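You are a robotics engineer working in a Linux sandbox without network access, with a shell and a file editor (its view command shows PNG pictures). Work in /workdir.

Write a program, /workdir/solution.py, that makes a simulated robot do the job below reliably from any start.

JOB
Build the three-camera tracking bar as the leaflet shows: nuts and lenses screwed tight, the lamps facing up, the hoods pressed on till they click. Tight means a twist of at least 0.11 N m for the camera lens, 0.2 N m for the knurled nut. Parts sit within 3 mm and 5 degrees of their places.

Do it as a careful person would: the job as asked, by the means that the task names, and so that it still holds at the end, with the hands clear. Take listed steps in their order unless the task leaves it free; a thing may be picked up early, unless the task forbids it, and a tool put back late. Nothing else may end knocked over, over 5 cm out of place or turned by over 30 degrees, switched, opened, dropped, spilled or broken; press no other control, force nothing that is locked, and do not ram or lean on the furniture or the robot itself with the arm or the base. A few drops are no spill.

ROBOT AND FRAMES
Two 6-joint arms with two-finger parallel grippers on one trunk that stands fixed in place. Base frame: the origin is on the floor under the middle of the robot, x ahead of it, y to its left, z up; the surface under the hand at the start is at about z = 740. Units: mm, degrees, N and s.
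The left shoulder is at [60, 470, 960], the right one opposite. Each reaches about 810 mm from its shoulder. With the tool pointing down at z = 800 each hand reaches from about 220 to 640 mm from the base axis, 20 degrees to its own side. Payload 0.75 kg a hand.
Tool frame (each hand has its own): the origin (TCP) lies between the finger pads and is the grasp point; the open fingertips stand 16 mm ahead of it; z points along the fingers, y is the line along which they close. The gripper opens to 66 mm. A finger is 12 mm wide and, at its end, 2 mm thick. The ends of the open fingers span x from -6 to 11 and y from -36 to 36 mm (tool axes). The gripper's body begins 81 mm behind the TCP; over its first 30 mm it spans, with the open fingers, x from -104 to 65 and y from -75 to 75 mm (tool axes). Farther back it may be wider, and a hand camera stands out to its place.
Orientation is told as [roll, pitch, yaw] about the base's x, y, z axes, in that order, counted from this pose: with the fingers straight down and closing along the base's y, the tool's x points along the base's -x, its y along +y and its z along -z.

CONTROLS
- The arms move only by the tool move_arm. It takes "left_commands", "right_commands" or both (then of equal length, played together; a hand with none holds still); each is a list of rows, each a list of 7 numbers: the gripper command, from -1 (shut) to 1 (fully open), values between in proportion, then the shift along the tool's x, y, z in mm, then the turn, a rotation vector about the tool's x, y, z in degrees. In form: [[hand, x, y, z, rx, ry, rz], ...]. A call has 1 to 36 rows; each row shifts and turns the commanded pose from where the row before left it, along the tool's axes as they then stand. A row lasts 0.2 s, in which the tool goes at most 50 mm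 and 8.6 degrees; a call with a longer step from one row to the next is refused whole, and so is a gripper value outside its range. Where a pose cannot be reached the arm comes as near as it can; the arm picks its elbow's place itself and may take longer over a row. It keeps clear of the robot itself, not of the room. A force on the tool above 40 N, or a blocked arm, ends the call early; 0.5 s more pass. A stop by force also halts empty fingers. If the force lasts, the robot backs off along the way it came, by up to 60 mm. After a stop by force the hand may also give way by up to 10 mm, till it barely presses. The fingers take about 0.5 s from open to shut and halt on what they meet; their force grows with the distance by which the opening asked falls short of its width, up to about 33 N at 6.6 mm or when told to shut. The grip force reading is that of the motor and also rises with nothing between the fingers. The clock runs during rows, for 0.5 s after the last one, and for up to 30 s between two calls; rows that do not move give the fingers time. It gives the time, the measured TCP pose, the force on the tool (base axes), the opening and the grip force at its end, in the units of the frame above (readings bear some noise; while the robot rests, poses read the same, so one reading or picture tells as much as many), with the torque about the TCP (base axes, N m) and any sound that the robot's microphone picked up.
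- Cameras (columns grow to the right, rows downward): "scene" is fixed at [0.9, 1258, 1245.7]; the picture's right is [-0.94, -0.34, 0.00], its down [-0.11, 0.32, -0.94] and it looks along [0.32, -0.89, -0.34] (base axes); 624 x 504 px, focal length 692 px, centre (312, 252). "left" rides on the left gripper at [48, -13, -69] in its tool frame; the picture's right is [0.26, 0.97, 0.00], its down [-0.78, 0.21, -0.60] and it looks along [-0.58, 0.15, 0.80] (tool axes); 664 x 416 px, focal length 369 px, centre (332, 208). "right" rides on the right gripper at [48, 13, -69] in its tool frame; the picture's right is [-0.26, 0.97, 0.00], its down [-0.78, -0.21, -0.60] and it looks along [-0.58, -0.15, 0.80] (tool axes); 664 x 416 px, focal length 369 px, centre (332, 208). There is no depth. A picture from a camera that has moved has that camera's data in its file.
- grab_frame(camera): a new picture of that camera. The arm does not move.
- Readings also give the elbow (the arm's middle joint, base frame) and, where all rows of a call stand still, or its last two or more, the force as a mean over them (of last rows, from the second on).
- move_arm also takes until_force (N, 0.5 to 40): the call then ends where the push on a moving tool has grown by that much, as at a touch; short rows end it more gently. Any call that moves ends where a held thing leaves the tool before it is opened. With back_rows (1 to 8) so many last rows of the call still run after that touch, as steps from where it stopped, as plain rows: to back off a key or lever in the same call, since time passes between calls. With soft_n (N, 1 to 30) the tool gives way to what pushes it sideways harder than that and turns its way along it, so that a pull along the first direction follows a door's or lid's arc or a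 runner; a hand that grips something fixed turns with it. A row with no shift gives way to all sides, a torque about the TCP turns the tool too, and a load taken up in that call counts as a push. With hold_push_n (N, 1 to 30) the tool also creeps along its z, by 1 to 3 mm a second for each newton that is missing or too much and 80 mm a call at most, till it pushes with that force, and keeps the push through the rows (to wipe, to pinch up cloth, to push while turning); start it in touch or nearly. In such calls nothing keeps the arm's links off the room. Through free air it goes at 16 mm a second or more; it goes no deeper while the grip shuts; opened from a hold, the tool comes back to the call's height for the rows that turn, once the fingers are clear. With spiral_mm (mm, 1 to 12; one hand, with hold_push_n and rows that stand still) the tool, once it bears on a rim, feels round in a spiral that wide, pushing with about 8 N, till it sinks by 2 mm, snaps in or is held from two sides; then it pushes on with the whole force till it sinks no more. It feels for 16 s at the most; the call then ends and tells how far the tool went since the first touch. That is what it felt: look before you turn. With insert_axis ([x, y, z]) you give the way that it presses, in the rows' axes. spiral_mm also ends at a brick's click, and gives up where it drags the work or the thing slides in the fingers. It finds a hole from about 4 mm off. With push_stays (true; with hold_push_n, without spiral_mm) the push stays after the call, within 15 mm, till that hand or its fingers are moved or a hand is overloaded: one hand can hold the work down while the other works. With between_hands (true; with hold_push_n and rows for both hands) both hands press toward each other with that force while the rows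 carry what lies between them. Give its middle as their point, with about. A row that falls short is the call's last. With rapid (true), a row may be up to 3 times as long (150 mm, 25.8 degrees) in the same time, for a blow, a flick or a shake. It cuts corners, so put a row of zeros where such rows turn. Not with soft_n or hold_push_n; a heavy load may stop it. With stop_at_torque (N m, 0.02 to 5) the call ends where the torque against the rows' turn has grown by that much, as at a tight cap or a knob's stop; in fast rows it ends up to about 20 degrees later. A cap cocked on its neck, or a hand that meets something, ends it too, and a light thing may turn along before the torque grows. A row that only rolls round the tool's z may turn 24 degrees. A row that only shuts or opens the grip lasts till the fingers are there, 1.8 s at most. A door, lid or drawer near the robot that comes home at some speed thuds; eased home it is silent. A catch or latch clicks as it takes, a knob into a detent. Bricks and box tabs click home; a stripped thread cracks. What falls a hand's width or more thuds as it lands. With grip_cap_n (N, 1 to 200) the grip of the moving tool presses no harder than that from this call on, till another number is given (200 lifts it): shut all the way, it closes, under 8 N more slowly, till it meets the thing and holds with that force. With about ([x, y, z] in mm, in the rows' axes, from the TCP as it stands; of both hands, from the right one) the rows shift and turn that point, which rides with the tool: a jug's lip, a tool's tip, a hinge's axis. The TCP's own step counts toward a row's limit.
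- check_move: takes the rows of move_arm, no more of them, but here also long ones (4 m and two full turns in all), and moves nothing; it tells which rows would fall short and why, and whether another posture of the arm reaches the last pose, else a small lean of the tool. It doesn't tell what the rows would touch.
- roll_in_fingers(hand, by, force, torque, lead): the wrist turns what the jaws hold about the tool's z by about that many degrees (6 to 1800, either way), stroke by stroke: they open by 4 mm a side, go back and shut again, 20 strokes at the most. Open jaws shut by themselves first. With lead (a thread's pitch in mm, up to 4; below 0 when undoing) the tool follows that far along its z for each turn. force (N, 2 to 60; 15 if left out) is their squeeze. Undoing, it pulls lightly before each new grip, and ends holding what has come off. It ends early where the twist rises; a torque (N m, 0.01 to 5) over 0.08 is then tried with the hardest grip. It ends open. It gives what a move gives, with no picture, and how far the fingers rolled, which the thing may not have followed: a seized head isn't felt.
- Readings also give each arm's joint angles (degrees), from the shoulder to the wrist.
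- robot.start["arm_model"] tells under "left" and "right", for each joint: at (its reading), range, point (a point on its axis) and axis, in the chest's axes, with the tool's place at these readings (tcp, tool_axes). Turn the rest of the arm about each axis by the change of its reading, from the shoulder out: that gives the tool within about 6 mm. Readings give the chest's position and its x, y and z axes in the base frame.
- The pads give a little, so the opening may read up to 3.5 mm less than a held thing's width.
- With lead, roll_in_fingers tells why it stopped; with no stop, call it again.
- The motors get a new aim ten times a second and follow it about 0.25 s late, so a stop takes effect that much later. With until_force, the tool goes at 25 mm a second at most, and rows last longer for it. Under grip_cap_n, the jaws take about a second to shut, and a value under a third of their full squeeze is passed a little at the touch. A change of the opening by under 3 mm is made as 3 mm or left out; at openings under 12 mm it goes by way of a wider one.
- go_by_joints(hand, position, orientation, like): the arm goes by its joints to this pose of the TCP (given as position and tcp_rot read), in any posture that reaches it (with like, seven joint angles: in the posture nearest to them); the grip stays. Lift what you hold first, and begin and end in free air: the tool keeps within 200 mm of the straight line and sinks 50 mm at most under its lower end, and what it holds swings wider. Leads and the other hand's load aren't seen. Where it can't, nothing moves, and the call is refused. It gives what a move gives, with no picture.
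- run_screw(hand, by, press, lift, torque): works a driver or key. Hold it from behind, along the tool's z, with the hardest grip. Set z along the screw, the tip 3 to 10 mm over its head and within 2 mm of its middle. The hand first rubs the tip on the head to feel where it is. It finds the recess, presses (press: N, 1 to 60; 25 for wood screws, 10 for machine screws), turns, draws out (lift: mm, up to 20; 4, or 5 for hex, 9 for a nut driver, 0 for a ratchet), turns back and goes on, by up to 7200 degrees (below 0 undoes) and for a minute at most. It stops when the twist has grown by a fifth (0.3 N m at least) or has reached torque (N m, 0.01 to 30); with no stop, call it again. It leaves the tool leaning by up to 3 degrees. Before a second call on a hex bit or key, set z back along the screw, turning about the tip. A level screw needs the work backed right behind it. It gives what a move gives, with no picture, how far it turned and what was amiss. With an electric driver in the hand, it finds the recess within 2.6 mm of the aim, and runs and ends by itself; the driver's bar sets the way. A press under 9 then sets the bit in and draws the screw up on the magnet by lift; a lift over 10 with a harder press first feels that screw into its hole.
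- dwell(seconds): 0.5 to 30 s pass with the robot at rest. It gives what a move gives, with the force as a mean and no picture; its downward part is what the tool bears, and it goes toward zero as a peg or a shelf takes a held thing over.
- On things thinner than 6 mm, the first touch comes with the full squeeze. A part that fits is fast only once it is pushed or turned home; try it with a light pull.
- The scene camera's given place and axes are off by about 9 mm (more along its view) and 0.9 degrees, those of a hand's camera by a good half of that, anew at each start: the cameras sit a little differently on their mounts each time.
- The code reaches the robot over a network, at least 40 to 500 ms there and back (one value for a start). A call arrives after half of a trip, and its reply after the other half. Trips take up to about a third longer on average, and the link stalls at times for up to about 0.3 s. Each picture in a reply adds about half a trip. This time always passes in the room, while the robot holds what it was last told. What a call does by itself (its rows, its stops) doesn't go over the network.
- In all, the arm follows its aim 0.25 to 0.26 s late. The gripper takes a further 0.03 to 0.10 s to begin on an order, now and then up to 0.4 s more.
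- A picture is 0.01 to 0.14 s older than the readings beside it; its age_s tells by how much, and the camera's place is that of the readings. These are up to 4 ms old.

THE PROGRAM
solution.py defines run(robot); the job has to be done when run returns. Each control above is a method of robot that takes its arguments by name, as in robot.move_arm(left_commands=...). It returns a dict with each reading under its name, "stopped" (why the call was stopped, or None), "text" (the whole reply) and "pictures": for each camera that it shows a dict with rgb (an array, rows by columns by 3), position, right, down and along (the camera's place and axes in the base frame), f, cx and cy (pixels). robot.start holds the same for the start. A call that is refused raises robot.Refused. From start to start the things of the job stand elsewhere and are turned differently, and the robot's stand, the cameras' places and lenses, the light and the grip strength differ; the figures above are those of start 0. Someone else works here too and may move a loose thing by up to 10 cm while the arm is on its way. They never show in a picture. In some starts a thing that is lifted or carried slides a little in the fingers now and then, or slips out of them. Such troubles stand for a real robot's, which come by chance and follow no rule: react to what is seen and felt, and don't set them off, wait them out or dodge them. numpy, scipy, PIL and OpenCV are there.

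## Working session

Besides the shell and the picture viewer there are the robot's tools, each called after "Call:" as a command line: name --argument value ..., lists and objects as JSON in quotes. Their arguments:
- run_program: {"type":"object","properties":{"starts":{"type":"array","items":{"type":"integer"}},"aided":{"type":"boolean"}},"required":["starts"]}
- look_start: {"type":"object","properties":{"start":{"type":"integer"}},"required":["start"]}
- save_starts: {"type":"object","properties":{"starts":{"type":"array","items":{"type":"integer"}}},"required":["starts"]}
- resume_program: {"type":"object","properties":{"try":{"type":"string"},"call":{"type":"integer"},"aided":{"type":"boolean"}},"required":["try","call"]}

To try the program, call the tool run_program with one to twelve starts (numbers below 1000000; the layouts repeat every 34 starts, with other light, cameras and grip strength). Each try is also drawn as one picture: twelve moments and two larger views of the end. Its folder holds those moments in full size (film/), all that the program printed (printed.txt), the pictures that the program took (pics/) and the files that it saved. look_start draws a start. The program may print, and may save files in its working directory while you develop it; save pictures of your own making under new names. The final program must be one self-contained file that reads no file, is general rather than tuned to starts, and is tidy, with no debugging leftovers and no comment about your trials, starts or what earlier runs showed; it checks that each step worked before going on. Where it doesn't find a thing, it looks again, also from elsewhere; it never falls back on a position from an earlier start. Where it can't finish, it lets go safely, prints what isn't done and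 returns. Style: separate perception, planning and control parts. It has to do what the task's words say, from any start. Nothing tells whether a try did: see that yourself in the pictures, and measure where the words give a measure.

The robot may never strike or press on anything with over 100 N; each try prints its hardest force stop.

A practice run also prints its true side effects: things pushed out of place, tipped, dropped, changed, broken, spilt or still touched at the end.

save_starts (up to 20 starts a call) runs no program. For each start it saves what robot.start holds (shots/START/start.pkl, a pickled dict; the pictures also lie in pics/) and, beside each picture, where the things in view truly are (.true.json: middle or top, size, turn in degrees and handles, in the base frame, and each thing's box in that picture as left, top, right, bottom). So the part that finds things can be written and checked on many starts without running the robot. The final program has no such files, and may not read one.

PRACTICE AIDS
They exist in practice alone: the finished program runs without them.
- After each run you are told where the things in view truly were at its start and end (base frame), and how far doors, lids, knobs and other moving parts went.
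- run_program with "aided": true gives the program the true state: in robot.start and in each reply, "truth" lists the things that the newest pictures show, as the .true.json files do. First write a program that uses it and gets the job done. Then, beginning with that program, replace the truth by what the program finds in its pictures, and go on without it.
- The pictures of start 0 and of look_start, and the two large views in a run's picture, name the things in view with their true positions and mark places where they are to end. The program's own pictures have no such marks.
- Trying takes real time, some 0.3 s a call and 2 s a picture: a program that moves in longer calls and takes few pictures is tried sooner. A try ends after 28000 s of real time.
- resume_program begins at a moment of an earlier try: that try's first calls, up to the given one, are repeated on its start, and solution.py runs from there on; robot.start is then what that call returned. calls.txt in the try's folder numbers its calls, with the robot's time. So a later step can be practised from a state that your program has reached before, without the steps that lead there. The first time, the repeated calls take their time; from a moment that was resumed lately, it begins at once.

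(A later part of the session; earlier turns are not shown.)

```bash
cd /workdir && cat src/g_plan.py
```

```text
from f_world import *
# ======================================================================================
# Planning: the leaflet's steps
# ======================================================================================


class Slot:
    """The place of one part on the bar.

    Heights are those of the part's foot over the chassis's: at approach it is clear of everything, at
    entry it meets its counterpart, at landing (or up to slack higher) it rests under a light push, and
    at seat it is home.
    A part that has to be screwed or pressed home is gripped for it with the TCP at the height grip.
    A threaded one runs freely for so many turns, and then needs that twist.
    """

    def __init__(self, kind, x, approach, entry, landing, seat, slack=2.8, grip=None, turns=0.0, twist=0.0):
        self.kind, self.x, self.grip, self.turns, self.twist = kind, x, grip, turns, twist
        self.approach, self.entry, self.landing, self.seat, self.slack = approach, entry, landing, seat, slack
        self.turned = 0.0            # how many turns a part has been screwed on

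    def pose(self, bar, height=0.0):
        return bar.pose @ shift(self.x, 0, height)

    def tool(self, bar, held, rotation, height):
        """The tool's pose, turned about as given, that has the held part over the slot at this height."""
        goal, period = self.pose(bar, height), self.kind.period
        part = goal[:3, :3].T @ rotation @ held[:3, :3]
        part = turn_between(part[:, 2], Z) @ part
        if period:
            part = turn_about(Z, round(heading(part[:, 0]) / period) * period)
        return goal @ frame(part) @ inverse(held)

    def height_of(self, bar, part):
        return (inverse(self.pose(bar)) @ part.pose)[2, 3]

    def holds(self, bar, part):
        """Whether the part has gone in as far as a push takes it."""
        pose, period = inverse(self.pose(bar)) @ part.pose, self.kind.period
        askew = max(angle_between(pose[:3, 2], Z), abs(wrap(heading(pose[:3, 0]), period)) if period else 0)
        aside, high = np.linalg.norm(pose[:2, 3]), pose[2, 3] - self.landing
        if part.kind is not self.kind:
            return False
        if self.turned:
            return aside < 25 and askew < 20
        return aside < 2.8 and askew < (1.2 if part.kind.long else 5) and high < self.slack


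def leaflet():
    """The slots of each step, in the order of building."""
    return [[Slot(CAMERA, x, 40, 19.7, 11, 11) for x in STATIONS],
            [Slot(COVER, 0, 78, 30, 11, 11)],
            [Slot(NUT, x, 80, 60, 51, 44, slack=4.5, grip=67.5, turns=6.0, twist=0.2) for x in STUDS],
            [Slot(LENS, x, 68, 48, 44, 41, grip=69, turns=2.9, twist=0.11) for x in STATIONS],
            [Slot(RING, x, 95, 75, 45.5, 44, slack=3.5) for x in STATIONS],
            [Slot(HOOD, x, 92, 54, 46, 44, grip=75) for x in STATIONS]]


# ======================================================================================
# Planning: grasps, places, routes and views
# ======================================================================================

FULL_OPENING = 66.0
PAD_MIDDLE = 3.5                     # along the tool's x
MAX_STRETCH = 585.0                  # of the arm, from shoulder to wrist
BACK, BACK_SLOPE = 690.0, 0.4        # the leaflet and its carton stand behind this, leaning back
TRUNK = Box((364, 1400), 0, 820)     # the robot keeps its hands out of this
STAND_OFF = 45.0                     # how far the hand stays back to look at a thing
FRONT = 362.0                        # from here on, if not before, the table bears a part
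UPRIGHT_SPAN = 581.0                 # how far from the shoulder the hand can stand upright over the bar
LEANS = (0, 10, 20, 30, 40, 50)
RIGHTING_LEANS = (-40, -30, -20, 0, 20, 45)

# What the long things are dragged by: measures for the fingers, and the pose at the +x end.
POCKET = Kind("pocket", 0, None, None, 41.7, 19.7, 12.5, period=180), frame(turn_about(Z, 90), (160, 0, 0))
WEB = Kind("web", 0, None, None, 30.5, 42, 24, period=180), frame(turn_about(Z, 90), (190, 0, 0))
COVER_END = Kind("cover end", 0, None, None, 57.8, 44, 24, period=180), shift(x=190)


def finger_spheres(opening):
    """Spheres (x, y, z, radius) in the tool frame that stand for the fingers."""
    tips, roots = FINGER_HULLS[0].reshape(2, 4, 3)
    rings = [tips + part * (roots - tips) for part in (0, 0.1, 0.2, 0.35, 0.5, 0.7, 1)]
    points = np.vstack(rings + [(ring + np.roll(ring, 1, 0))[1::2] / 2 for ring in rings] + [FINGER_HULLS[1]])
    points = np.vstack([(points + opening / 2 * Y) * (1, side, 1) for side in (-1, 1)])
    return np.c_[points, np.zeros(len(points))]


def hand_spheres(arm, opening):
    body = itertools.product(np.linspace(-96, 57, 9), np.linspace(-67, 67, 8), (-89, -125), (12,))
    camera = np.r_[carry(arm.calibration.mount, -8 * Z), 20]
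    return np.vstack([finger_spheres(opening), list(body), camera, (0, 0, -170, 60), (0, 0, -230, 60)])


def part_spheres(part, held):
    points = part.shape.points[::2]
    return np.c_[carry(held, points), np.zeros(len(points))]


def view_pose(arm, target, distance, yaw, lean):
    """The tool's pose from which the hand camera sees the target between the fingers."""
    rotation = hand_axes(yaw, lean)
    way = rotation @ unit((-0.33, 0.08 * arm.sign, 0.94))
    return frame(rotation, target - distance * way - rotation @ arm.calibration.mount[:3, 3])


def rest_pose(arm):
    return frame(hand_axes(0), (330, 450 * arm.sign, 930))


def bearing(arm, place):
    return heading(place - arm.chain.shoulder)


def span(arm, places):
    return np.linalg.norm(places[..., :2] - arm.chain.shoulder[:2], axis=-1)


def strain(arm, tool):
    """A cost for poses near the end of the arm's reach, or with the wrist turned far round."""
    away = abs(wrap(heading(tool[:3, 1]) - 90 - bearing(arm, tool[:3, 3])))
    return 0.5 * max(0.0, arm.chain.stretch(tool) - 555) + 0.05 * away


class Grasp:
    """A way to take a thing by a handle (a small part is its own). held is the thing's pose in the tool frame.

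    With twist, the fingers meet it askew by that angle, which is good enough for dragging it.
    """

    def __init__(self, arm, thing, handle, yaw, lean, twist=0.0):
        self.arm, self.thing, self.lean, self.twist, self.width = arm, thing, lean, twist, handle.kind.width
        self.opening = FULL_OPENING if twist else min(FULL_OPENING, self.width + 15)
        rotation, kind = hand_axes(yaw + twist, lean), handle.kind
        height, self.tip = kind.height, kind.tip
        if handle.lying or handle.askew:
            height = 2 * (handle.middle[2] - kind.shape.lowest(handle.levelled()))
            self.tip = max(3.5, height / 2 - 10)
        position = handle.middle - rotation @ (PAD_MIDDLE, 0, 17.2 - min(9, (height - self.tip) / 2))
        position[2] = handle.middle[2] - height / 2 + self.tip - (FINGER_HULLS[0][:2] @ rotation.T)[:, 2].min()
        self.origin, self.planned = thing.at(thing.levelled()), frame(rotation, position)
        self.held = inverse(self.planned) @ self.origin.pose
        self.cost = 0.6 * abs(lean) + 2 * abs(twist) + strain(arm, self.planned)

    def tool(self):
        """The tool's pose for the thing as last seen."""
        return self.thing.levelled() @ inverse(self.held)

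    def held_from(self, tool):
        """The thing's pose in the tool frame once the fingers have closed on it at this pose."""
        return shift(y=(inverse(self.tool()) @ tool)[1, 3]) @ inverse(tool) @ self.thing.levelled()


class Move:
    """A grasp, and the tool's pose at the end: the thing is carried there, perhaps into a slot, or dragged."""

    def __init__(self, grasp, tool, slot=None, drags=False):
        self.grasp, self.tool, self.slot, self.drags = grasp, tool, slot, drags


def resting_tool(part, held, rotation, spot):
    """The tool's pose, turned as given, that has the held part over the spot, and it or the fingers on the table."""
    pose = frame(rotation) @ held
    lowest = min(part.shape.lowest(pose), (FINGER_HULLS[0][:2] @ rotation[2]).min() - 1.5)
    return frame(rotation, (*(spot - part.at(pose).middle)[:2], TABLE - lowest))


class Planner:
    """Chooses how to take things, where to put them, and the ways between. It moves nothing."""

    def __init__(self, world, arms):
        self.world, self.arms = world, arms
        self.views, self.failed, self.used_spots = [], [], []

    # Room and reach

    @property
    def front(self):
        return min(FRONT, self.world.nearest_x)

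    def room(self, tool, spheres, but=None, back=BACK):
        """The least gap between the spheres and everything around. Finger tips may come near the table."""
        points, radii = carry(tool, spheres[:, :3]), spheres[:, 3]
        heights, back = points[:, 2] - TABLE, max(back, tool[0, 3] + 35)
        gaps = [heights + 8 * (radii == 0), (back + BACK_SLOPE * heights - points[:, 0]) * 0.93, TRUNK.distance(points)]
        gaps += [thing.distance(points) for thing in self.world.things
                 if (but is None or thing is not but.original) and thing.distance(tool[None, :3, 3])[0] < 260]
        return (np.min(gaps, axis=0) - radii).min()

    def possible(self, arm, tool, spheres, but=None, margin=4.0):
        before = tool @ shift(z=-STAND_OFF)
        return (arm.chain.stretch(tool) <= MAX_STRETCH and arm.chain.stretch(before) <= MAX_STRETCH + 10
                and self.room(tool, spheres, but) >= margin and all(arm.posture(pose) is not None for pose in (tool, before)))

    def lifted(self, arm, tool, spheres, height):
        """The pose above this one that has all spheres that high, drawn in if the arm is too short for it."""
        lowest = (carry(tool, spheres[:, :3])[:, 2] - spheres[:, 3]).min()
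        tool = moved(tool, max(0.0, TABLE + height - lowest) * Z)
        return moved(tool, -max(0.0, arm.chain.stretch(tool) - MAX_STRETCH - 10) * level(bearing(arm, tool[:3, 3])))

    def route(self, arm, goal, joints, spheres, but=None):
        """The lowest free way to a goal, as postures: over the start, perhaps a detour, and over the goal."""
        options, back = [], max(arm.pose[0, 3], goal[0, 3]) + 35
        for detour in ([], [arm.posture(rest_pose(arm))]):
            for height in (100, 130) if self.world.missing() else (50, 75, 100, 130):
                postures = [arm.joints_for(self.lifted(arm, arm.pose, spheres, height), arm.joints), *detour,
                            arm.joints_for(self.lifted(arm, goal, spheres, height), joints)]
                room = np.inf
                for a, b in zip(postures, postures[1:]):
                    weighted = np.abs(b - a) @ (600, 600, 400, 250, 250, 130)
                    for posture in np.linspace(a, b, 2 + int(weighted / 25)):
                        tool = arm.calibration.tool(posture)
                        lowest = carry(tool, spheres[:, :3])[:, 2].min() - TABLE
                        room = min(room, lowest, self.room(tool, spheres, but, max(BACK, back)))
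                if room > 17:
                    return postures
                options.append((room, postures))
        return max(options, key=lambda option: option[0])[1]

    # Grasps

    def grasps(self, part, leans=LEANS, twists=(0,), arms=None, facing=None):
        """The best free grasp for each arm and lean, cheapest first; with facing, of those that face about that way."""
        if part.kind.period:
            across = part.pose[:3, 1:2].T if part.kind.long else part.pose[:3, :2].T
            yaws = [heading(axis) + side for axis in across if abs(axis[2]) < 0.6 for side in (-90, 90)]
        elif part.lying or part.askew:
            yaws = heading(part.pose[:3, 2]) + np.array([0, 180])
        else:
            yaws, twists = range(0, 360, 15), (0,)
        found = []
        for arm, lean in itertools.product(arms or self.arms, leans):
            if span(arm, part.middle) < MAX_STRETCH + 10 + WRIST_TO_TCP * np.sin(np.radians(abs(lean))):
                found += self.first_free([Grasp(arm, part, part, yaw, lean, twist) for twist in twists
                                          for yaw in yaws if facing is None or abs(wrap(yaw - facing)) < 60])
        return sorted(found, key=lambda grasp: grasp.cost)

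    def doubt(self, grasp):
        """A cost for grasps like those that have failed lately."""
        return 30 * sum(old.arm is grasp.arm and old.thing.kind is grasp.thing.kind
                        and np.abs(step_of(inverse(old.planned) @ grasp.planned) / np.repeat([60, 0.16], 3)).max() < 1
                        for old in self.failed)

    def first_free(self, grasps):
        for grasp in grasps:
            grasp.cost += self.doubt(grasp)
        for margin in (9.0, 4.0, 1.5):
            for grasp in sorted(grasps, key=lambda grasp: grasp.cost):
                if self.possible(grasp.arm, grasp.planned, hand_spheres(grasp.arm, grasp.opening), grasp.thing, margin):
                    grasp.cost += 3 * (9 - margin)
                    return [grasp]
        return []

    # Moves of one part

    def fitting(self, part, slot):
        """Takes an upright part straight to its slot."""
        bar = self.world.bar
        if not part.upright:
            return None
        for grasp in self.grasps(part, (20, 30) if part.kind.long else LEANS[:3]):
            arm, spheres = grasp.arm, hand_spheres(grasp.arm, grasp.opening)
            yaws = [-90 * arm.sign] if part.kind.long else range(-180, 180, part.kind.period or 15)
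            tools = [slot.tool(bar, grasp.held, hand_axes(yaw, grasp.lean), slot.landing) for yaw in yaws]
            for tool in sorted(tools, key=lambda tool: strain(arm, tool) + 0.1 * abs(wrap(heading(tool[:3, 1]) - 90))):
                if (self.possible(arm, tool, spheres[spheres[:, 2] < 8], part, 3.0)
                        and arm.chain.stretch(moved(tool, (slot.approach - slot.landing) * Z)) < MAX_STRETCH + 10):
                    return Move(grasp, tool, slot)
        return None

    def righting_ways(self, part):
        """To stand a part up, the hand leans one way to take it and the other way to set it down.

        What is left of the tilt falls away on the table. A part that is upside down is first laid on its side.
        """
        wanted, spare, ways = 90 if part.tilt > 110 else part.tilt, (0 if part.tilt > 110 else part.tilt / 6), []
        for before, after in () if part.upright else itertools.permutations(RIGHTING_LEANS, 2):
            miss = abs(wanted - spare - abs(after - before))
            facing = heading(part.pose[:3, 2]) + 180 * (before > after) if part.askew or part.lying else None
            for grasp in self.grasps(part, (before,), facing=facing) if miss < 12 else ():
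                grasp.cost += 2.0 * miss - 0.6 * abs(before) + 20 * (before > 30)
                ways.append((grasp, after))
        return ways

    def moving(self, part, server, **wishes):
        """Sets a part down elsewhere: upright if that can be done, else resting as it does now."""
        return (self.best_move(part, self.righting_ways(part), server, **wishes)
                or self.best_move(part, [(grasp, grasp.lean) for grasp in self.grasps(part)], server, **wishes)
                or self.pulling(part))

    def pulling(self, part):
        """Drags a part that can't be taken squarely a little way toward the arm."""
        for grasp in self.grasps(part, twists=(-40, -28, -15, 15, 28, 40, 90)):
            for length, away in itertools.product((60, 40, 25), (0, 30, -30, 60, -60)):
                goal = moved(grasp.origin.pose, -length * level(bearing(grasp.arm, part.middle) + away))
                if self.can_drag(grasp, goal) and all(self.is_free(twin, 6) for twin in self.sweep(part, goal)[1:]):
                    return Move(grasp, goal @ inverse(grasp.held), drags=True)
        return None

    def best_move(self, part, ways, server, then=None, keep_off=(), aside=False):
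        """The cheapest of the ways (a grasp and the lean at the end) to a free spot that suits the arm server.

        then tells whether the part would stand well there; aside prefers spots away from the middle.
        """
        spots = np.array([(x, y, TABLE + 8) for x in np.arange(self.front, 620, 15)
                          for y in range(-460, 461, 20)])
        others = [thing for thing in self.world.things if thing is not part.original] + list(keep_off)
        gaps = np.min([thing.distance(spots) for thing in others], axis=0) - part.radius
        reach = span(server, spots)
        ways_gone = np.linalg.norm(spots - part.middle, axis=1)
        costs = (1.2 * np.maximum(0, 45 - gaps) + 0.6 * np.maximum(0, reach - 550) + 0.3 * np.maximum(0, 330 - reach)
                 + 0.04 * ways_gone + 0.4 * np.maximum(0, self.front + 50 - spots[:, 0])
                 + 0.3 * aside * np.maximum(0, 320 - np.abs(spots[:, 1]))
                 + 25 * sum(np.linalg.norm((spots - used)[:, :2], axis=1) < 45 for used in self.used_spots[:-1]))
        options = []
        for grasp, lean in ways:
            near = span(grasp.arm, spots) < MAX_STRETCH - 5 + WRIST_TO_TCP * np.sin(np.radians(abs(lean)))
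            cost = costs + grasp.cost + 0.4 * np.maximum(0, span(grasp.arm, spots) - 3.3 * abs(lean) - 555)
            options += [(cost[i], grasp, lean, spots[i]) for i in np.flatnonzero(near & (gaps > 8) & (ways_gone > 60 * aside))]
        fallback = None
        for _, grasp, lean, spot in sorted(options, key=lambda option: option[0])[:120]:
            for tool in itertools.islice(self.set_downs(grasp, lean, spot), 2 if part.upright else 9):
                result = part.at(part.at(tool @ grasp.held).settled())
                if (then is None or then(result)) if result.upright else self.righting_ways(result):
                    return Move(grasp, tool)
                if fallback is None and (result.tilt < part.tilt - 30 or np.linalg.norm(spot - part.middle) > 60):
                    fallback = Move(grasp, tool)
        return fallback

    def set_downs(self, grasp, lean, spot):
        arm, spheres = grasp.arm, hand_spheres(grasp.arm, grasp.opening)
        tools = [resting_tool(grasp.thing, grasp.held, hand_axes(yaw, lean), spot) for yaw in range(0, 360, 20)]
        for tool in sorted(tools, key=lambda tool: strain(arm, tool)):
            if self.possible(arm, tool, spheres, grasp.thing, 8.0):
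                yield tool

    def stowing(self, grasp, held):
        """The tool's pose that puts a held part back down, as near as may be to where it came from."""
        part, origin = grasp.thing, grasp.origin
        spots = origin.middle + np.array([(x, y, 0) for x in range(-120, 121, 20) for y in range(-200, 201, 20)])
        spheres = hand_spheres(grasp.arm, grasp.opening)
        for spot in sorted(spots, key=lambda spot: np.linalg.norm(spot - origin.middle)):
            tool = resting_tool(part, held, origin.pose[:3, :3] @ grasp.held[:3, :3].T, spot)
            if (spot[0] > self.front - 5 and self.is_free(part.at(tool @ held), 12)
                    and self.possible(grasp.arm, tool, spheres, part)):
                return tool
        return origin.pose @ inverse(held)

    def is_free(self, part, margin):
        points = carry(part.pose, part.shape.points)
        return all(thing.distance(points).min() > margin for thing in self.world.things if thing is not part.original)

    def server(self, slot):
        """The arm that can stand upright over a slot."""
        return min(self.arms, key=lambda arm: span(arm, slot.pose(self.world.bar)[:3, 3]))

    def fetching(self, slots):
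        """The next move toward filling one of the slots, the hardest first."""
        parts = self.world.loose(slots[0].kind)
        if parts[0].kind is COVER:
            return self.fitting(parts[0], slots[0]) or self.dragging(parts[0], self.cover_goal(parts[0], slots[0]))
        slot = max(slots, key=lambda slot: abs(slot.x) / 100 + min(span(self.server(slot), part.middle) for part in parts))
        parts.sort(key=lambda part: span(self.server(slot), part.middle))
        for part in parts:
            move = self.fitting(part, slot)
            if move:
                return move
        for part in parts:
            move = self.moving(part, self.server(slot), then=lambda result: self.fitting(result, slot))
            if move:
                return move
        return self.clearing(self.neighbours(parts[0]), parts[:1]) or self.making_room(parts[0])

    def making_room(self, part):
        """Drags the bar away from a part that lies too close to it."""
        bar = self.world.bar
        end, side, _ = np.sign(carry(inverse(bar.pose), part.middle))
        goal = bar.pose @ frame(turn_about(Z, -3 * side * end), -35 * side * Y)
        return self.dragging(bar, goal) if bar.distance(part.middle[None]) < 50 else None

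    def neighbours(self, thing):
        gaps = {part: thing.distance(part.middle[None])[0] for part in self.world.parts
                if not part.kind.long and part is not thing}
        return [part for part in sorted(gaps, key=gaps.get) if gaps[part] < 120]

    def clearing(self, parts, keep_off):
        """A move that takes one of these parts away from those things."""
        for part in parts:
            move = self.moving(part, self.arms[0 if part.middle[1] > 0 else 1], keep_off=keep_off, aside=True)
            if move:
                return move
        return None

    # Dragging the long things

    def sweep(self, thing, goal):
        """The thing at poses along its straight way to the goal."""
        count = 2 + int(np.linalg.norm(goal[:3, 3] - thing.pose[:3, 3]) / 25)
        return [thing.at(between(thing.pose, goal, part)) for part in np.linspace(0, 1, count)]

    def in_the_way(self, thing, goal):
        sweep, found = self.sweep(thing, goal), []
        for part in self.world.parts:
            gaps = [twin.distance(np.r_[part.middle[:2], TABLE + 8][None])[0] - part.radius for twin in sweep]
            if not part.kind.long and min(gaps) < min(14, gaps[0] - 1):
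                found.append(part)
        return found

    def bar_goal(self):
        """Where the bar has to go, or None if it may stay.

        One arm or the other must stand upright over each slot, and parts pass from arm to arm in front of it.
        """
        def suits(pose, spare):
            places = carry(pose, np.outer(STATIONS + STUDS, X))
            return (np.min([span(arm, places) for arm in self.arms], axis=0).max() < UPRIGHT_SPAN - spare
                    and pose[0, 3] > self.front + 65 + spare and abs(pose[0, 0]) < 0.15)

        bar = self.world.bar
        if suits(bar.pose, 0):
            return None
        goals = [on_table(x, y, 90 * np.sign(bar.pose[1, 0])) for x in range(377, 440, 10) for y in (-120, -40, 40, 120)]
        return min((goal for goal in goals if suits(goal, 8)), key=lambda goal: self.effort(bar, goal))

    def effort(self, thing, goal):
        return np.linalg.norm(goal[:3, 3] - thing.pose[:3, 3]) + 150 * len(self.in_the_way(thing, goal))

    def cover_goal(self, cover, slot):
        """The nearest place behind the bar from which the cover can be fitted."""
        goals = [on_table(self.world.bar.pose[0, 3] + x, y, 90 * np.sign(cover.pose[1, 0]))
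                 for x in range(90, 171, 20) for y in range(-240, 241, 20)]
        goals = [goal for goal in goals if min(span(arm, goal[:3, 3]) for arm in self.arms) < MAX_STRETCH + 50]
        goals.sort(key=lambda goal: self.effort(cover, goal))
        return next((goal for goal in goals if self.fitting(cover.at(goal), slot)), goals[0])

    def can_drag(self, grasp, goal):
        spheres = hand_spheres(grasp.arm, grasp.opening)
        return all(self.possible(grasp.arm, twin.pose @ inverse(grasp.held), spheres, grasp.thing)
                   for twin in self.sweep(grasp.thing, goal))

    def dragging(self, thing, goal):
        """Clears the way of a long thing, or if it is clear, drags it all or half of the way.

        It swings round as it is dragged, so it is taken by the end that has farther to go.
        """
        blockers = self.in_the_way(thing, goal)
        kind, offset = WEB if thing.kind is COVER else COVER_END if self.world.fitted_count(COVER) else POCKET
        grasps = []
        for end, arm, facing, lean in itertools.product((0, 180), self.arms, (0, 180), LEANS):
            handle, there = (pose @ frame(turn_about(Z, end)) @ offset for pose in (thing.levelled(), goal))
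            grasps.append(Grasp(arm, thing, Thing(kind, handle), heading(handle[:3, 0]) + facing, lean))
            grasps[-1].cost += self.doubt(grasps[-1]) - 3 * np.linalg.norm((there - handle)[:2, 3])
        for share in () if blockers else (1.0, 0.5):
            end = between(thing.pose, moved(goal, (thing.pose[2, 3] - TABLE) * Z), share)
            for grasp in sorted(grasps, key=lambda grasp: grasp.cost):
                if self.can_drag(grasp, end):
                    return Move(grasp, end @ inverse(grasp.held), drags=True)
        return self.clearing(blockers or self.neighbours(thing), self.sweep(thing, goal))

    # Views

    def calibration_view(self, arm, middle, number):
        """One of a few unlike views of the chassis, leaning out as far as it takes to reach it."""
        aside, distance, yaw, lean = ((60, 380, -10, 5), (90, 230, -45, 0), (130, 200, 15, 0), (110, 300, -20, -15),
                                      (40, 400, -50, 30))[number]
        for extra in range(0, 45, 3):
            tool = view_pose(arm, middle + arm.sign * (aside + extra) * Y, distance, arm.sign * yaw, lean + extra)
            if self.possible(arm, tool, hand_spheres(arm, FULL_OPENING), margin=20):
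                return tool
        return None

    def watching_view(self, arm):
        """A view of the arm's own half of the bar, out of the way of the other hand over its middle."""
        target = self.world.bar.pose[:3, 3] + (0, 90 * arm.sign, 35)
        for yaw, lean in itertools.product((40, 25, 55), (20, 30, 10)):
            tool = view_pose(arm, target, 230, -arm.sign * yaw, lean)
            if self.possible(arm, tool, hand_spheres(arm, FULL_OPENING), margin=15):
                break
        return tool

    def list_views(self, arm, picture):
        """Lists where this arm can look from and which cells it then sees, given one of its pictures."""
        for x, y, away, lean in itertools.product((320, 430, 540, 660), (-30, 120, 270, 410, 540), (-30, 30), (-15, 5, 25)):
            target = np.array([x, arm.sign * y, TABLE + 10])
            tool = view_pose(arm, target, 300, bearing(arm, target) + away, lean)
            if tool[0, 3] < 560 and arm.chain.stretch(tool) < MAX_STRETCH and arm.posture(tool) is not None:
                self.views.append((arm, tool, self.world.in_view(picture, tool @ arm.calibration.mount)))

    def best_view(self, weights):
        """The arm and pose that show most of the cells that weigh most. A view just taken counts less."""
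        def worth(view):
            arm, tool, cells = view
            way = np.linalg.norm(tool[:3, 3] - arm.pose[:3, 3])
            return weights[cells].sum() * (0.3 if way < 30 else 1 / (1 + way / 2000))
        return max((view for view in self.views if not view[0].load), key=worth)[:2]
```

```bash
cd /workdir && cat src/h_arm.py src/j_job.py
```

```text
from g_plan import *
# ======================================================================================
# Control: the arms
# ======================================================================================

ROW_SHIFT, ROW_TURN, ROW_ROLL, ROWS_PER_CALL = 46.0, 8.0, 23.9, 36
FRICTION_BAND = np.radians([0.33, 0.62, 0.36, 0.08, 0.03, 0.1])       # how far each joint trails its aim
STIFFNESS = np.degrees([1200, 3600, 3300, 1200, 1200, 500])           # of each joint, N mm per radian
FULL_GRIP = 200
SHOULDER = 1                 # of the joints
SIDEWAYS = [0, 1, 5]         # of a six-vector: what leaves the height and the tilt alone


class Setback(Exception):
    """A step did not go as planned; the job looks again and tries anew."""


def eased(length):
    """Fractions of a way that takes length rows at full speed, with a gentle start and end."""
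    count = max(2, int(np.ceil(length)) + 3)
    speeds = np.minimum(np.minimum(np.arange(count) + 1.0, np.arange(count, 0, -1) - 0.5) / 2.5, 1.0)
    return np.cumsum(speeds) / speeds.sum()


def rows_between(a, b, speed=ROW_SHIFT, swing=ROW_TURN):
    step = step_of(inverse(a) @ b)
    return max(np.linalg.norm(step[:3]) / speed, np.degrees(np.linalg.norm(step[3:])) / swing)


class Arm:
    """One arm with its hand and camera. Poses are true poses: the calibration is applied here.

    A joint only moves once its aim leads it by more than its friction band, so every move is
    planned as a path of joint angles, one for each row, and each joint's aim is put ahead by that band.
    """

    def __init__(self, rig, side):
        start = rig.robot.start
        self.rig, self.side, self.sign = rig, side, 1 if side == "left" else -1
        self.chain = Chain(start["arm_model"][side], frame(np.transpose(start["chest axes"]), start["chest position"]))
        self.read(start)
        mount = inverse(self.chain.pose(self.joints)) @ camera_pose(start["pictures"][side])
        self.calibration = Calibration(self.chain, mount)
        self.aim, self.grip = self.joints, FULL_OPENING
        self.load, self.held = None, None        # the part carried, and its pose in the tool frame

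    def read(self, reply):
        told = frame(orientation(*reply[self.side + "_tcp_rot"]), reply[self.side + "_position"])
        self.joints = self.chain.nearest(told, self.chain.angles(reply[self.side + "_joint angles"]))
        self.opening = reply[self.side + "_opening"]
        self.twist = -told[:3, 2] @ reply[self.side + "_moment"]

    @property
    def pose(self):
        return self.calibration.tool(self.joints)

    @property
    def other(self):
        return self.rig.arms[self.sign > 0]

    @property
    def focus(self):
        """The point of the tool frame that has to be exact: the foot of the part carried, else the TCP."""
        return self.held[:3, 3] if self.load else np.zeros(3)

    @property
    def jacobian(self):
        """How the joints move the focus and turn the tool."""
        pose, jacobian = self.chain.pose_and_jacobian(self.joints + self.calibration.offsets)
        jacobian[:3] += np.cross(jacobian[3:].T, pose[:3, :3] @ self.focus).T
        return jacobian

    def gap(self, goal):
        """The shift of the focus and the turn, in the base's axes, that take the tool to a pose."""
        now = self.pose
        return np.r_[carry(goal, self.focus) - carry(now, self.focus), rotvec_of(goal[:3, :3] @ now[:3, :3].T)]

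    def posture(self, pose):
        joints = self.chain.posture(pose)
        return None if joints is None else joints - self.calibration.offsets

    def joints_for(self, pose, near):
        return self.chain.nearest(pose, near + self.calibration.offsets) - self.calibration.offsets

    def look(self):
        shot = self.rig.robot.grab_frame(camera=self.side)["pictures"][self.side]
        self.joints = self.chain.nearest(camera_pose(shot) @ inverse(self.calibration.given_mount), self.joints)
        hulls = [hull for arm in self.rig.arms for hull in finger_hulls(arm.pose, arm.opening)]
        return Picture(shot, self.pose @ self.calibration.mount, hulls + [carry(self.other.pose, HAND_HULL)])

    # Paths and rows

    def line(self, joints, goal, speed=ROW_SHIFT, swing=ROW_TURN):
        path, start = [joints], self.calibration.tool(joints)
        for part in eased(rows_between(start, goal, speed, swing)):
            path.append(self.joints_for(between(start, goal, part), path[-1]))
        return path[1:]

    def arc(self, start, goal, speed):
        marks = [self.chain.pose(joints) for joints in np.linspace(start, goal, 9)]
        length = 8 * max(rows_between(a, b, speed) for a, b in zip(marks, marks[1:]))
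        return [start + part * (goal - start) for part in eased(length)]

    def aims(self, path):
        """The aims that draw the joints along a path against their friction."""
        lead, passed, aims = np.clip(self.aim - self.joints, -FRICTION_BAND, FRICTION_BAND), self.joints, []
        for joints in path:
            moves = np.abs(joints - passed) > np.radians(0.03)
            lead = np.where(moves, np.sign(joints - passed) * FRICTION_BAND, lead)
            passed = np.where(moves, joints, passed)
            aims.append(joints + lead)
        return aims

    def play(self, aims, **options):
        steps, before = [], self.chain.pose(self.aim)
        for aim in aims:
            pose = self.chain.pose(aim)
            marks = [between(before, pose, part) for part in np.linspace(0, 1, int(rows_between(before, pose, 49, 8.5)) + 2)]
            steps += [step_of(inverse(a) @ b) for a, b in zip(marks, marks[1:])]
            before = pose
        stopped = self.send([(*step[:3], *np.degrees(step[3:])) for step in steps], aims[-1], **options)
        if stopped:
            raise Setback(stopped)

    def send(self, steps, aim, **options):
        """Sends the steps that lead to this aim, and returns why they were stopped, if they were."""
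        rows = np.c_[np.full(len(steps), 2 * self.grip / FULL_OPENING - 1), steps].tolist()
        for first in range(0, len(rows), ROWS_PER_CALL):
            stopped = self.rig.move(**{self.side + "_commands": rows[first:first + ROWS_PER_CALL]}, **options)
            if stopped:
                self.aim = self.joints
                return stopped
        self.aim = aim
        return None

    def follow(self, path, free=True):
        """Goes along a path. In free air no joint then is farther from its aim than its band."""
        self.play(self.aims(path + path[-1:]))
        if free:
            self.aim = self.joints + np.clip(self.aim - self.joints, -FRICTION_BAND, FRICTION_BAND)

    # Moves

    def glide(self, goal, speed=ROW_SHIFT, swing=ROW_TURN, free=True):
        self.follow(self.line(self.joints, goal, speed, swing), free)

    def wrist_step(self, x, y, yaw):
        """The turn of the wrist's joints that shifts the tool sideways and turns it about the vertical."""
        return np.r_[np.zeros(3), np.linalg.lstsq(self.jacobian[SIDEWAYS, 3:], (x, y, yaw), rcond=None)[0]]

    def settle(self, goal, within=0.5, tries=5):
        """Brings the tool to a nearby pose. The big joints move in jerks, so the wrist does the last bit."""
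        for _ in range(tries):
            gap, jacobian = self.gap(goal), self.jacobian
            step = self.wrist_step(*gap[SIDEWAYS])
            left = gap - jacobian @ step
            if abs(left[2]) > 2.5 or np.linalg.norm(left[3:]) > np.radians(1.1):
                step = self.joints_for(goal, self.joints) - self.joints
            elif np.linalg.norm(gap[:2]) < within and abs(gap[5]) < np.radians(0.7 * within):
                return
            length = rows_between(self.pose, self.calibration.tool(self.joints + 0.85 * step), 5, 2) - 1
            self.follow([self.joints + 0.85 * part * step for part in eased(length)])

    def sink(self, goal, stride, force):
        """Lowers the tool to a pose under it by the shoulder alone, while the wrist keeps it over that pose.

        It stops where it is held up with about that force. True if it has got there.
        """
        heights = [np.inf] * 3
        for _ in range(30):
            gap, jacobian = self.gap(goal), self.jacobian
            lever, lead = -jacobian[2, SHOULDER], self.aim[SHOULDER] - self.joints[SHOULDER]
            push = max(0.0, lead - FRICTION_BAND[SHOULDER]) * STIFFNESS[SHOULDER] / lever
            if gap[2] > -1.2 or push > force or heights[-3] + gap[2] < 0.7:
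                break
            heights.append(-gap[2])
            step = np.eye(6)[SHOULDER] * min(stride if push < 2 else 3, max(2, 0.5 - gap[2])) / lever
            step += self.wrist_step(*(gap - jacobian @ step * (0.7 if push < 2 else 0.3))[SIDEWAYS])
            aim = self.joints + step + np.sign(step) * FRICTION_BAND - push * jacobian[2] / STIFFNESS
            self.ease_to(aim, 3 + int(stride / 5))
        return self.gap(goal)[2] > -2.2

    def haul(self, goal):
        """Drags what the fingers hold to a pose, and pulls harder for as long as it lags."""
        self.glide(goal, speed=12, swing=1.5, free=False)
        for _ in range(4):
            lag = self.gap(goal)[:3] * (1, 1, 0)
            if np.linalg.norm(lag) < 3:
                return
            step = self.joints_for(moved(self.pose, unit(lag) * min(12, np.linalg.norm(lag))), self.joints) - self.joints
            self.ease_to(self.aim + 0.9 * step, 5)

    def ease_to(self, aim, rows):
        self.play([self.aim + part * (aim - self.aim) for part in np.arange(1, rows + 1) / rows])

    def pressing_aim(self, force):
        """The aim at which the tool, held up where it is, pushes straight down with that force."""
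        torques = -force * self.jacobian[2]
        return self.joints + torques / STIFFNESS + FRICTION_BAND * np.clip(torques / (60 * force), -1, 1)

    def press(self, force):
        self.ease_to(self.pressing_aim(force), 5)

    def wiggle(self, goal, force, radius, lever):
        """Presses and feels round the place over a pose for a hole, turning to and fro by as much at that lever."""
        aim = self.pressing_aim(force) + self.wrist_step(*self.gap(goal)[SIDEWAYS].clip(-3, 3))
        angles = np.linspace(0, 4 * np.pi, 17)
        sizes = radius * np.minimum(1, np.minimum(angles, angles[::-1]) / 1.5)
        self.play([aim + size * self.wrist_step(np.cos(angle), np.sin(angle), np.sin(2.5 * angle) / lever)
                   for angle, size in zip(angles, sizes)])

    def relax(self):
        """Takes the push off the tool."""
        self.play([(self.aim + self.joints) / 2, self.joints])

    @property
    def roll(self):
        """The last joint's angle in degrees, counted the way that screws in."""
        return self.chain.handedness * np.degrees(self.joints[5])

    def roll_to(self, angle, rate=ROW_ROLL, **options):
        """Turns the last joint to this roll. True if it was stopped."""
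        by = angle - self.chain.handedness * np.degrees(self.aim[5])
        count = int(abs(by) / rate) + 1
        steps = [(0, 0, 0, 0, 0, by / count)] * count + [(0,) * 6]
        return bool(self.send(steps, np.r_[self.aim[:5], self.chain.handedness * np.radians(angle)], **options))

    def open_to(self, opening):
        self.grip = min(opening, FULL_OPENING)
        self.play([self.aim] * 3)

    def close(self, force=FULL_GRIP):
        self.grip = 0.0
        self.play([self.aim] * 5, grip_cap_n=force)


class Rig:
    """The robot with both of its arms, and whether its microphone has heard a part click home."""

    def __init__(self, robot):
        self.robot, self.clicked = robot, False
        self.arms = Arm(self, "left"), Arm(self, "right")

    def move(self, **arguments):
        try:
            reply = self.robot.move_arm(**arguments)
        except self.robot.Refused as refusal:
            raise Setback(f"a move was refused: {refusal}") from refusal
        for arm in self.arms:
            arm.read(reply)
        self.clicked |= any(line.startswith("heard") and ("snap" in line or "click" in line)
                            for line in reply["text"].splitlines())
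        return reply["stopped"] or next((name for name in reply if "out of reach" in name), None)
from i_skills import *
# ======================================================================================
# The job
# ======================================================================================

PATIENCE = 30            # views without finding anything new
MOVES_PER_SLOT = 24


class Stuck(Exception):
    """The job can't be finished."""


class Job:
    def __init__(self, robot):
        self.rig, self.world = Rig(robot), World()
        self.planner = Planner(self.world, self.rig.arms)
        self.skills = Skills(self.rig, self.world, self.planner)
        self.steps, self.views_left, self.surveys_left = leaflet(), PATIENCE, 2

    def calibrate(self):
        """Learns each arm's errors from its finger tips and from unlike views of the chassis."""
        calibrations, kept = [arm.calibration for arm in self.rig.arms], []
        middle, place = None, 0
        for arm in self.rig.arms:
            calibration = arm.calibration
            for number in range(15):
                if number >= 5 and len(calibration.sightings) >= 4:
                    break
                guess = np.array([490, (0, 180, -180)[number % 3], TABLE + 10])
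                tool = self.planner.calibration_view(arm, guess if middle is None else middle,
                                                     number % 5 if calibration.sightings else 4 * (number % 2))
                if tool is None:
                    continue
                self.skills.travel(arm, tool)
                picture = arm.look()
                if len(calibration.finger_fits) < 3:
                    calibration.finger_fits += filter(None, [find_fingers(picture, calibration.given_mount, arm.opening)])
                    calibrate([calibration])
                    picture.free = ~picture.placed(arm.pose @ calibration.mount).covered(finger_hulls(arm.pose, arm.opening), 5)
                fit = find_chassis(picture)
                if fit and fit.count > 250:
                    seen = (picture.pose @ fit.pose)[:3, 3] + 10 * Z
                    place += bool(calibration.sightings and np.linalg.norm(seen - middle) > 30)
                    calibration.sightings.append((arm.joints, fit, place))
                    calibrate([calibration])
                    middle = (arm.pose @ calibration.mount @ fit.pose)[:3, 3] + 10 * Z
                kept.append((calibration, arm.joints, picture))
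            if not (calibration.sightings and calibration.finger_fits):
                raise Stuck(f"the {arm.side} camera finds no chassis")
            self.planner.list_views(arm, picture)
        calibrate(calibrations)
        for calibration, joints, picture in kept:
            self.world.notice(picture.placed(calibration.tool(joints) @ calibration.mount))

    def build(self):
        for slots in self.steps:
            self.world.open_slots, moves = [slot for slot in slots if slot not in self.world.fitted], 0
            while self.world.open_slots:
                try:
                    moves += self.advance(self.world.open_slots)
                except Setback as setback:
                    moves += 1
                    print(f"Trying anew: {setback}.")
                    self.recover()
                if moves > MOVES_PER_SLOT * (len(slots) + 1):
                    raise Stuck("too many tries")

    def recover(self):
        for arm in self.rig.arms:
            try:
                self.skills.recover(arm)
            except Setback as setback:
                print(f"While getting the {arm.side} hand clear: {setback}.")

    def advance(self, slots):
        """Does the next thing that the state of the table calls for. Returns the number of moves made."""
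        world, planner, skills, kind = self.world, self.planner, self.skills, slots[0].kind
        bar, holder = world.bar, skills.holder
        placed = [(part, slot) for slot in slots for part in world.loose(kind)
                  if bar.pose is not None and slot.holds(bar, part)]
        if holder and bar.pose is not None:
            skills.put_down(holder, planner.stowing(skills.grasp, holder.held))
        elif placed and not placed[0][1].grip:
            self.record(*placed[0])
        elif placed and planner.bar_goal() is None:
            skills.fasten(*placed[0])
            self.record(*placed[0])
        elif world.missing() and self.views_left:
            self.search()
            return 0
        elif bar.pose is None or not world.loose(kind):
            raise Stuck(f"no {'chassis' if bar.pose is None else kind.name} is found")
        elif (goal := planner.bar_goal()) is not None:
            self.make(planner.dragging(bar, goal))
        else:
            self.make(planner.fetching(slots))
        self.views_left = PATIENCE
        return 1

    def search(self):
        known = len(self.world.things)
        self.views_left -= 1
        self.skills.view(*self.planner.best_view(self.world.unsearched))
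        if len(self.world.things) > known:
            self.views_left = max(self.views_left, PATIENCE // 2)

    def record(self, part, slot):
        self.world.fit(part, slot)
        self.rig.clicked, self.planner.failed, self.planner.used_spots = False, [], []

    def make(self, move):
        if move is None:
            return self.survey_anew()
        self.planner.failed.append(move.grasp)
        self.skills.make(move)
        self.planner.failed.pop()
        self.planner.used_spots.append(move.grasp.thing.middle)

    def survey_anew(self):
        """No move seems possible, which may be a mistake of sight: forgets where the loose parts are."""
        if not self.surveys_left:
            raise Stuck("no part can be taken as the things lie")
        self.surveys_left -= 1
        for part in list(self.world.parts):
            self.world.lose(part)

    def finish(self):
        """Leaves nothing in the hands, takes them away, and tells what isn't done."""
        for arm in self.rig.arms:
            try:
                if arm.load:
                    self.skills.put_down(arm, self.planner.stowing(self.skills.grasp, arm.held))
                self.skills.park(arm)
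            except Setback as setback:
                print(f"While taking the {arm.side} hand away: {setback}.")
        left = [slot.kind.name for slots in self.steps for slot in slots if slot not in self.world.fitted]
        print("Not fitted: " + ", ".join(left) + "." if left else "The tracking bar is built.")


def run(robot):
    job = Job(robot)
    try:
        job.calibrate()
        job.build()
    except (Stuck, Setback) as reason:
        print(f"Giving up: {reason}.")
        job.recover()
    job.finish()
```

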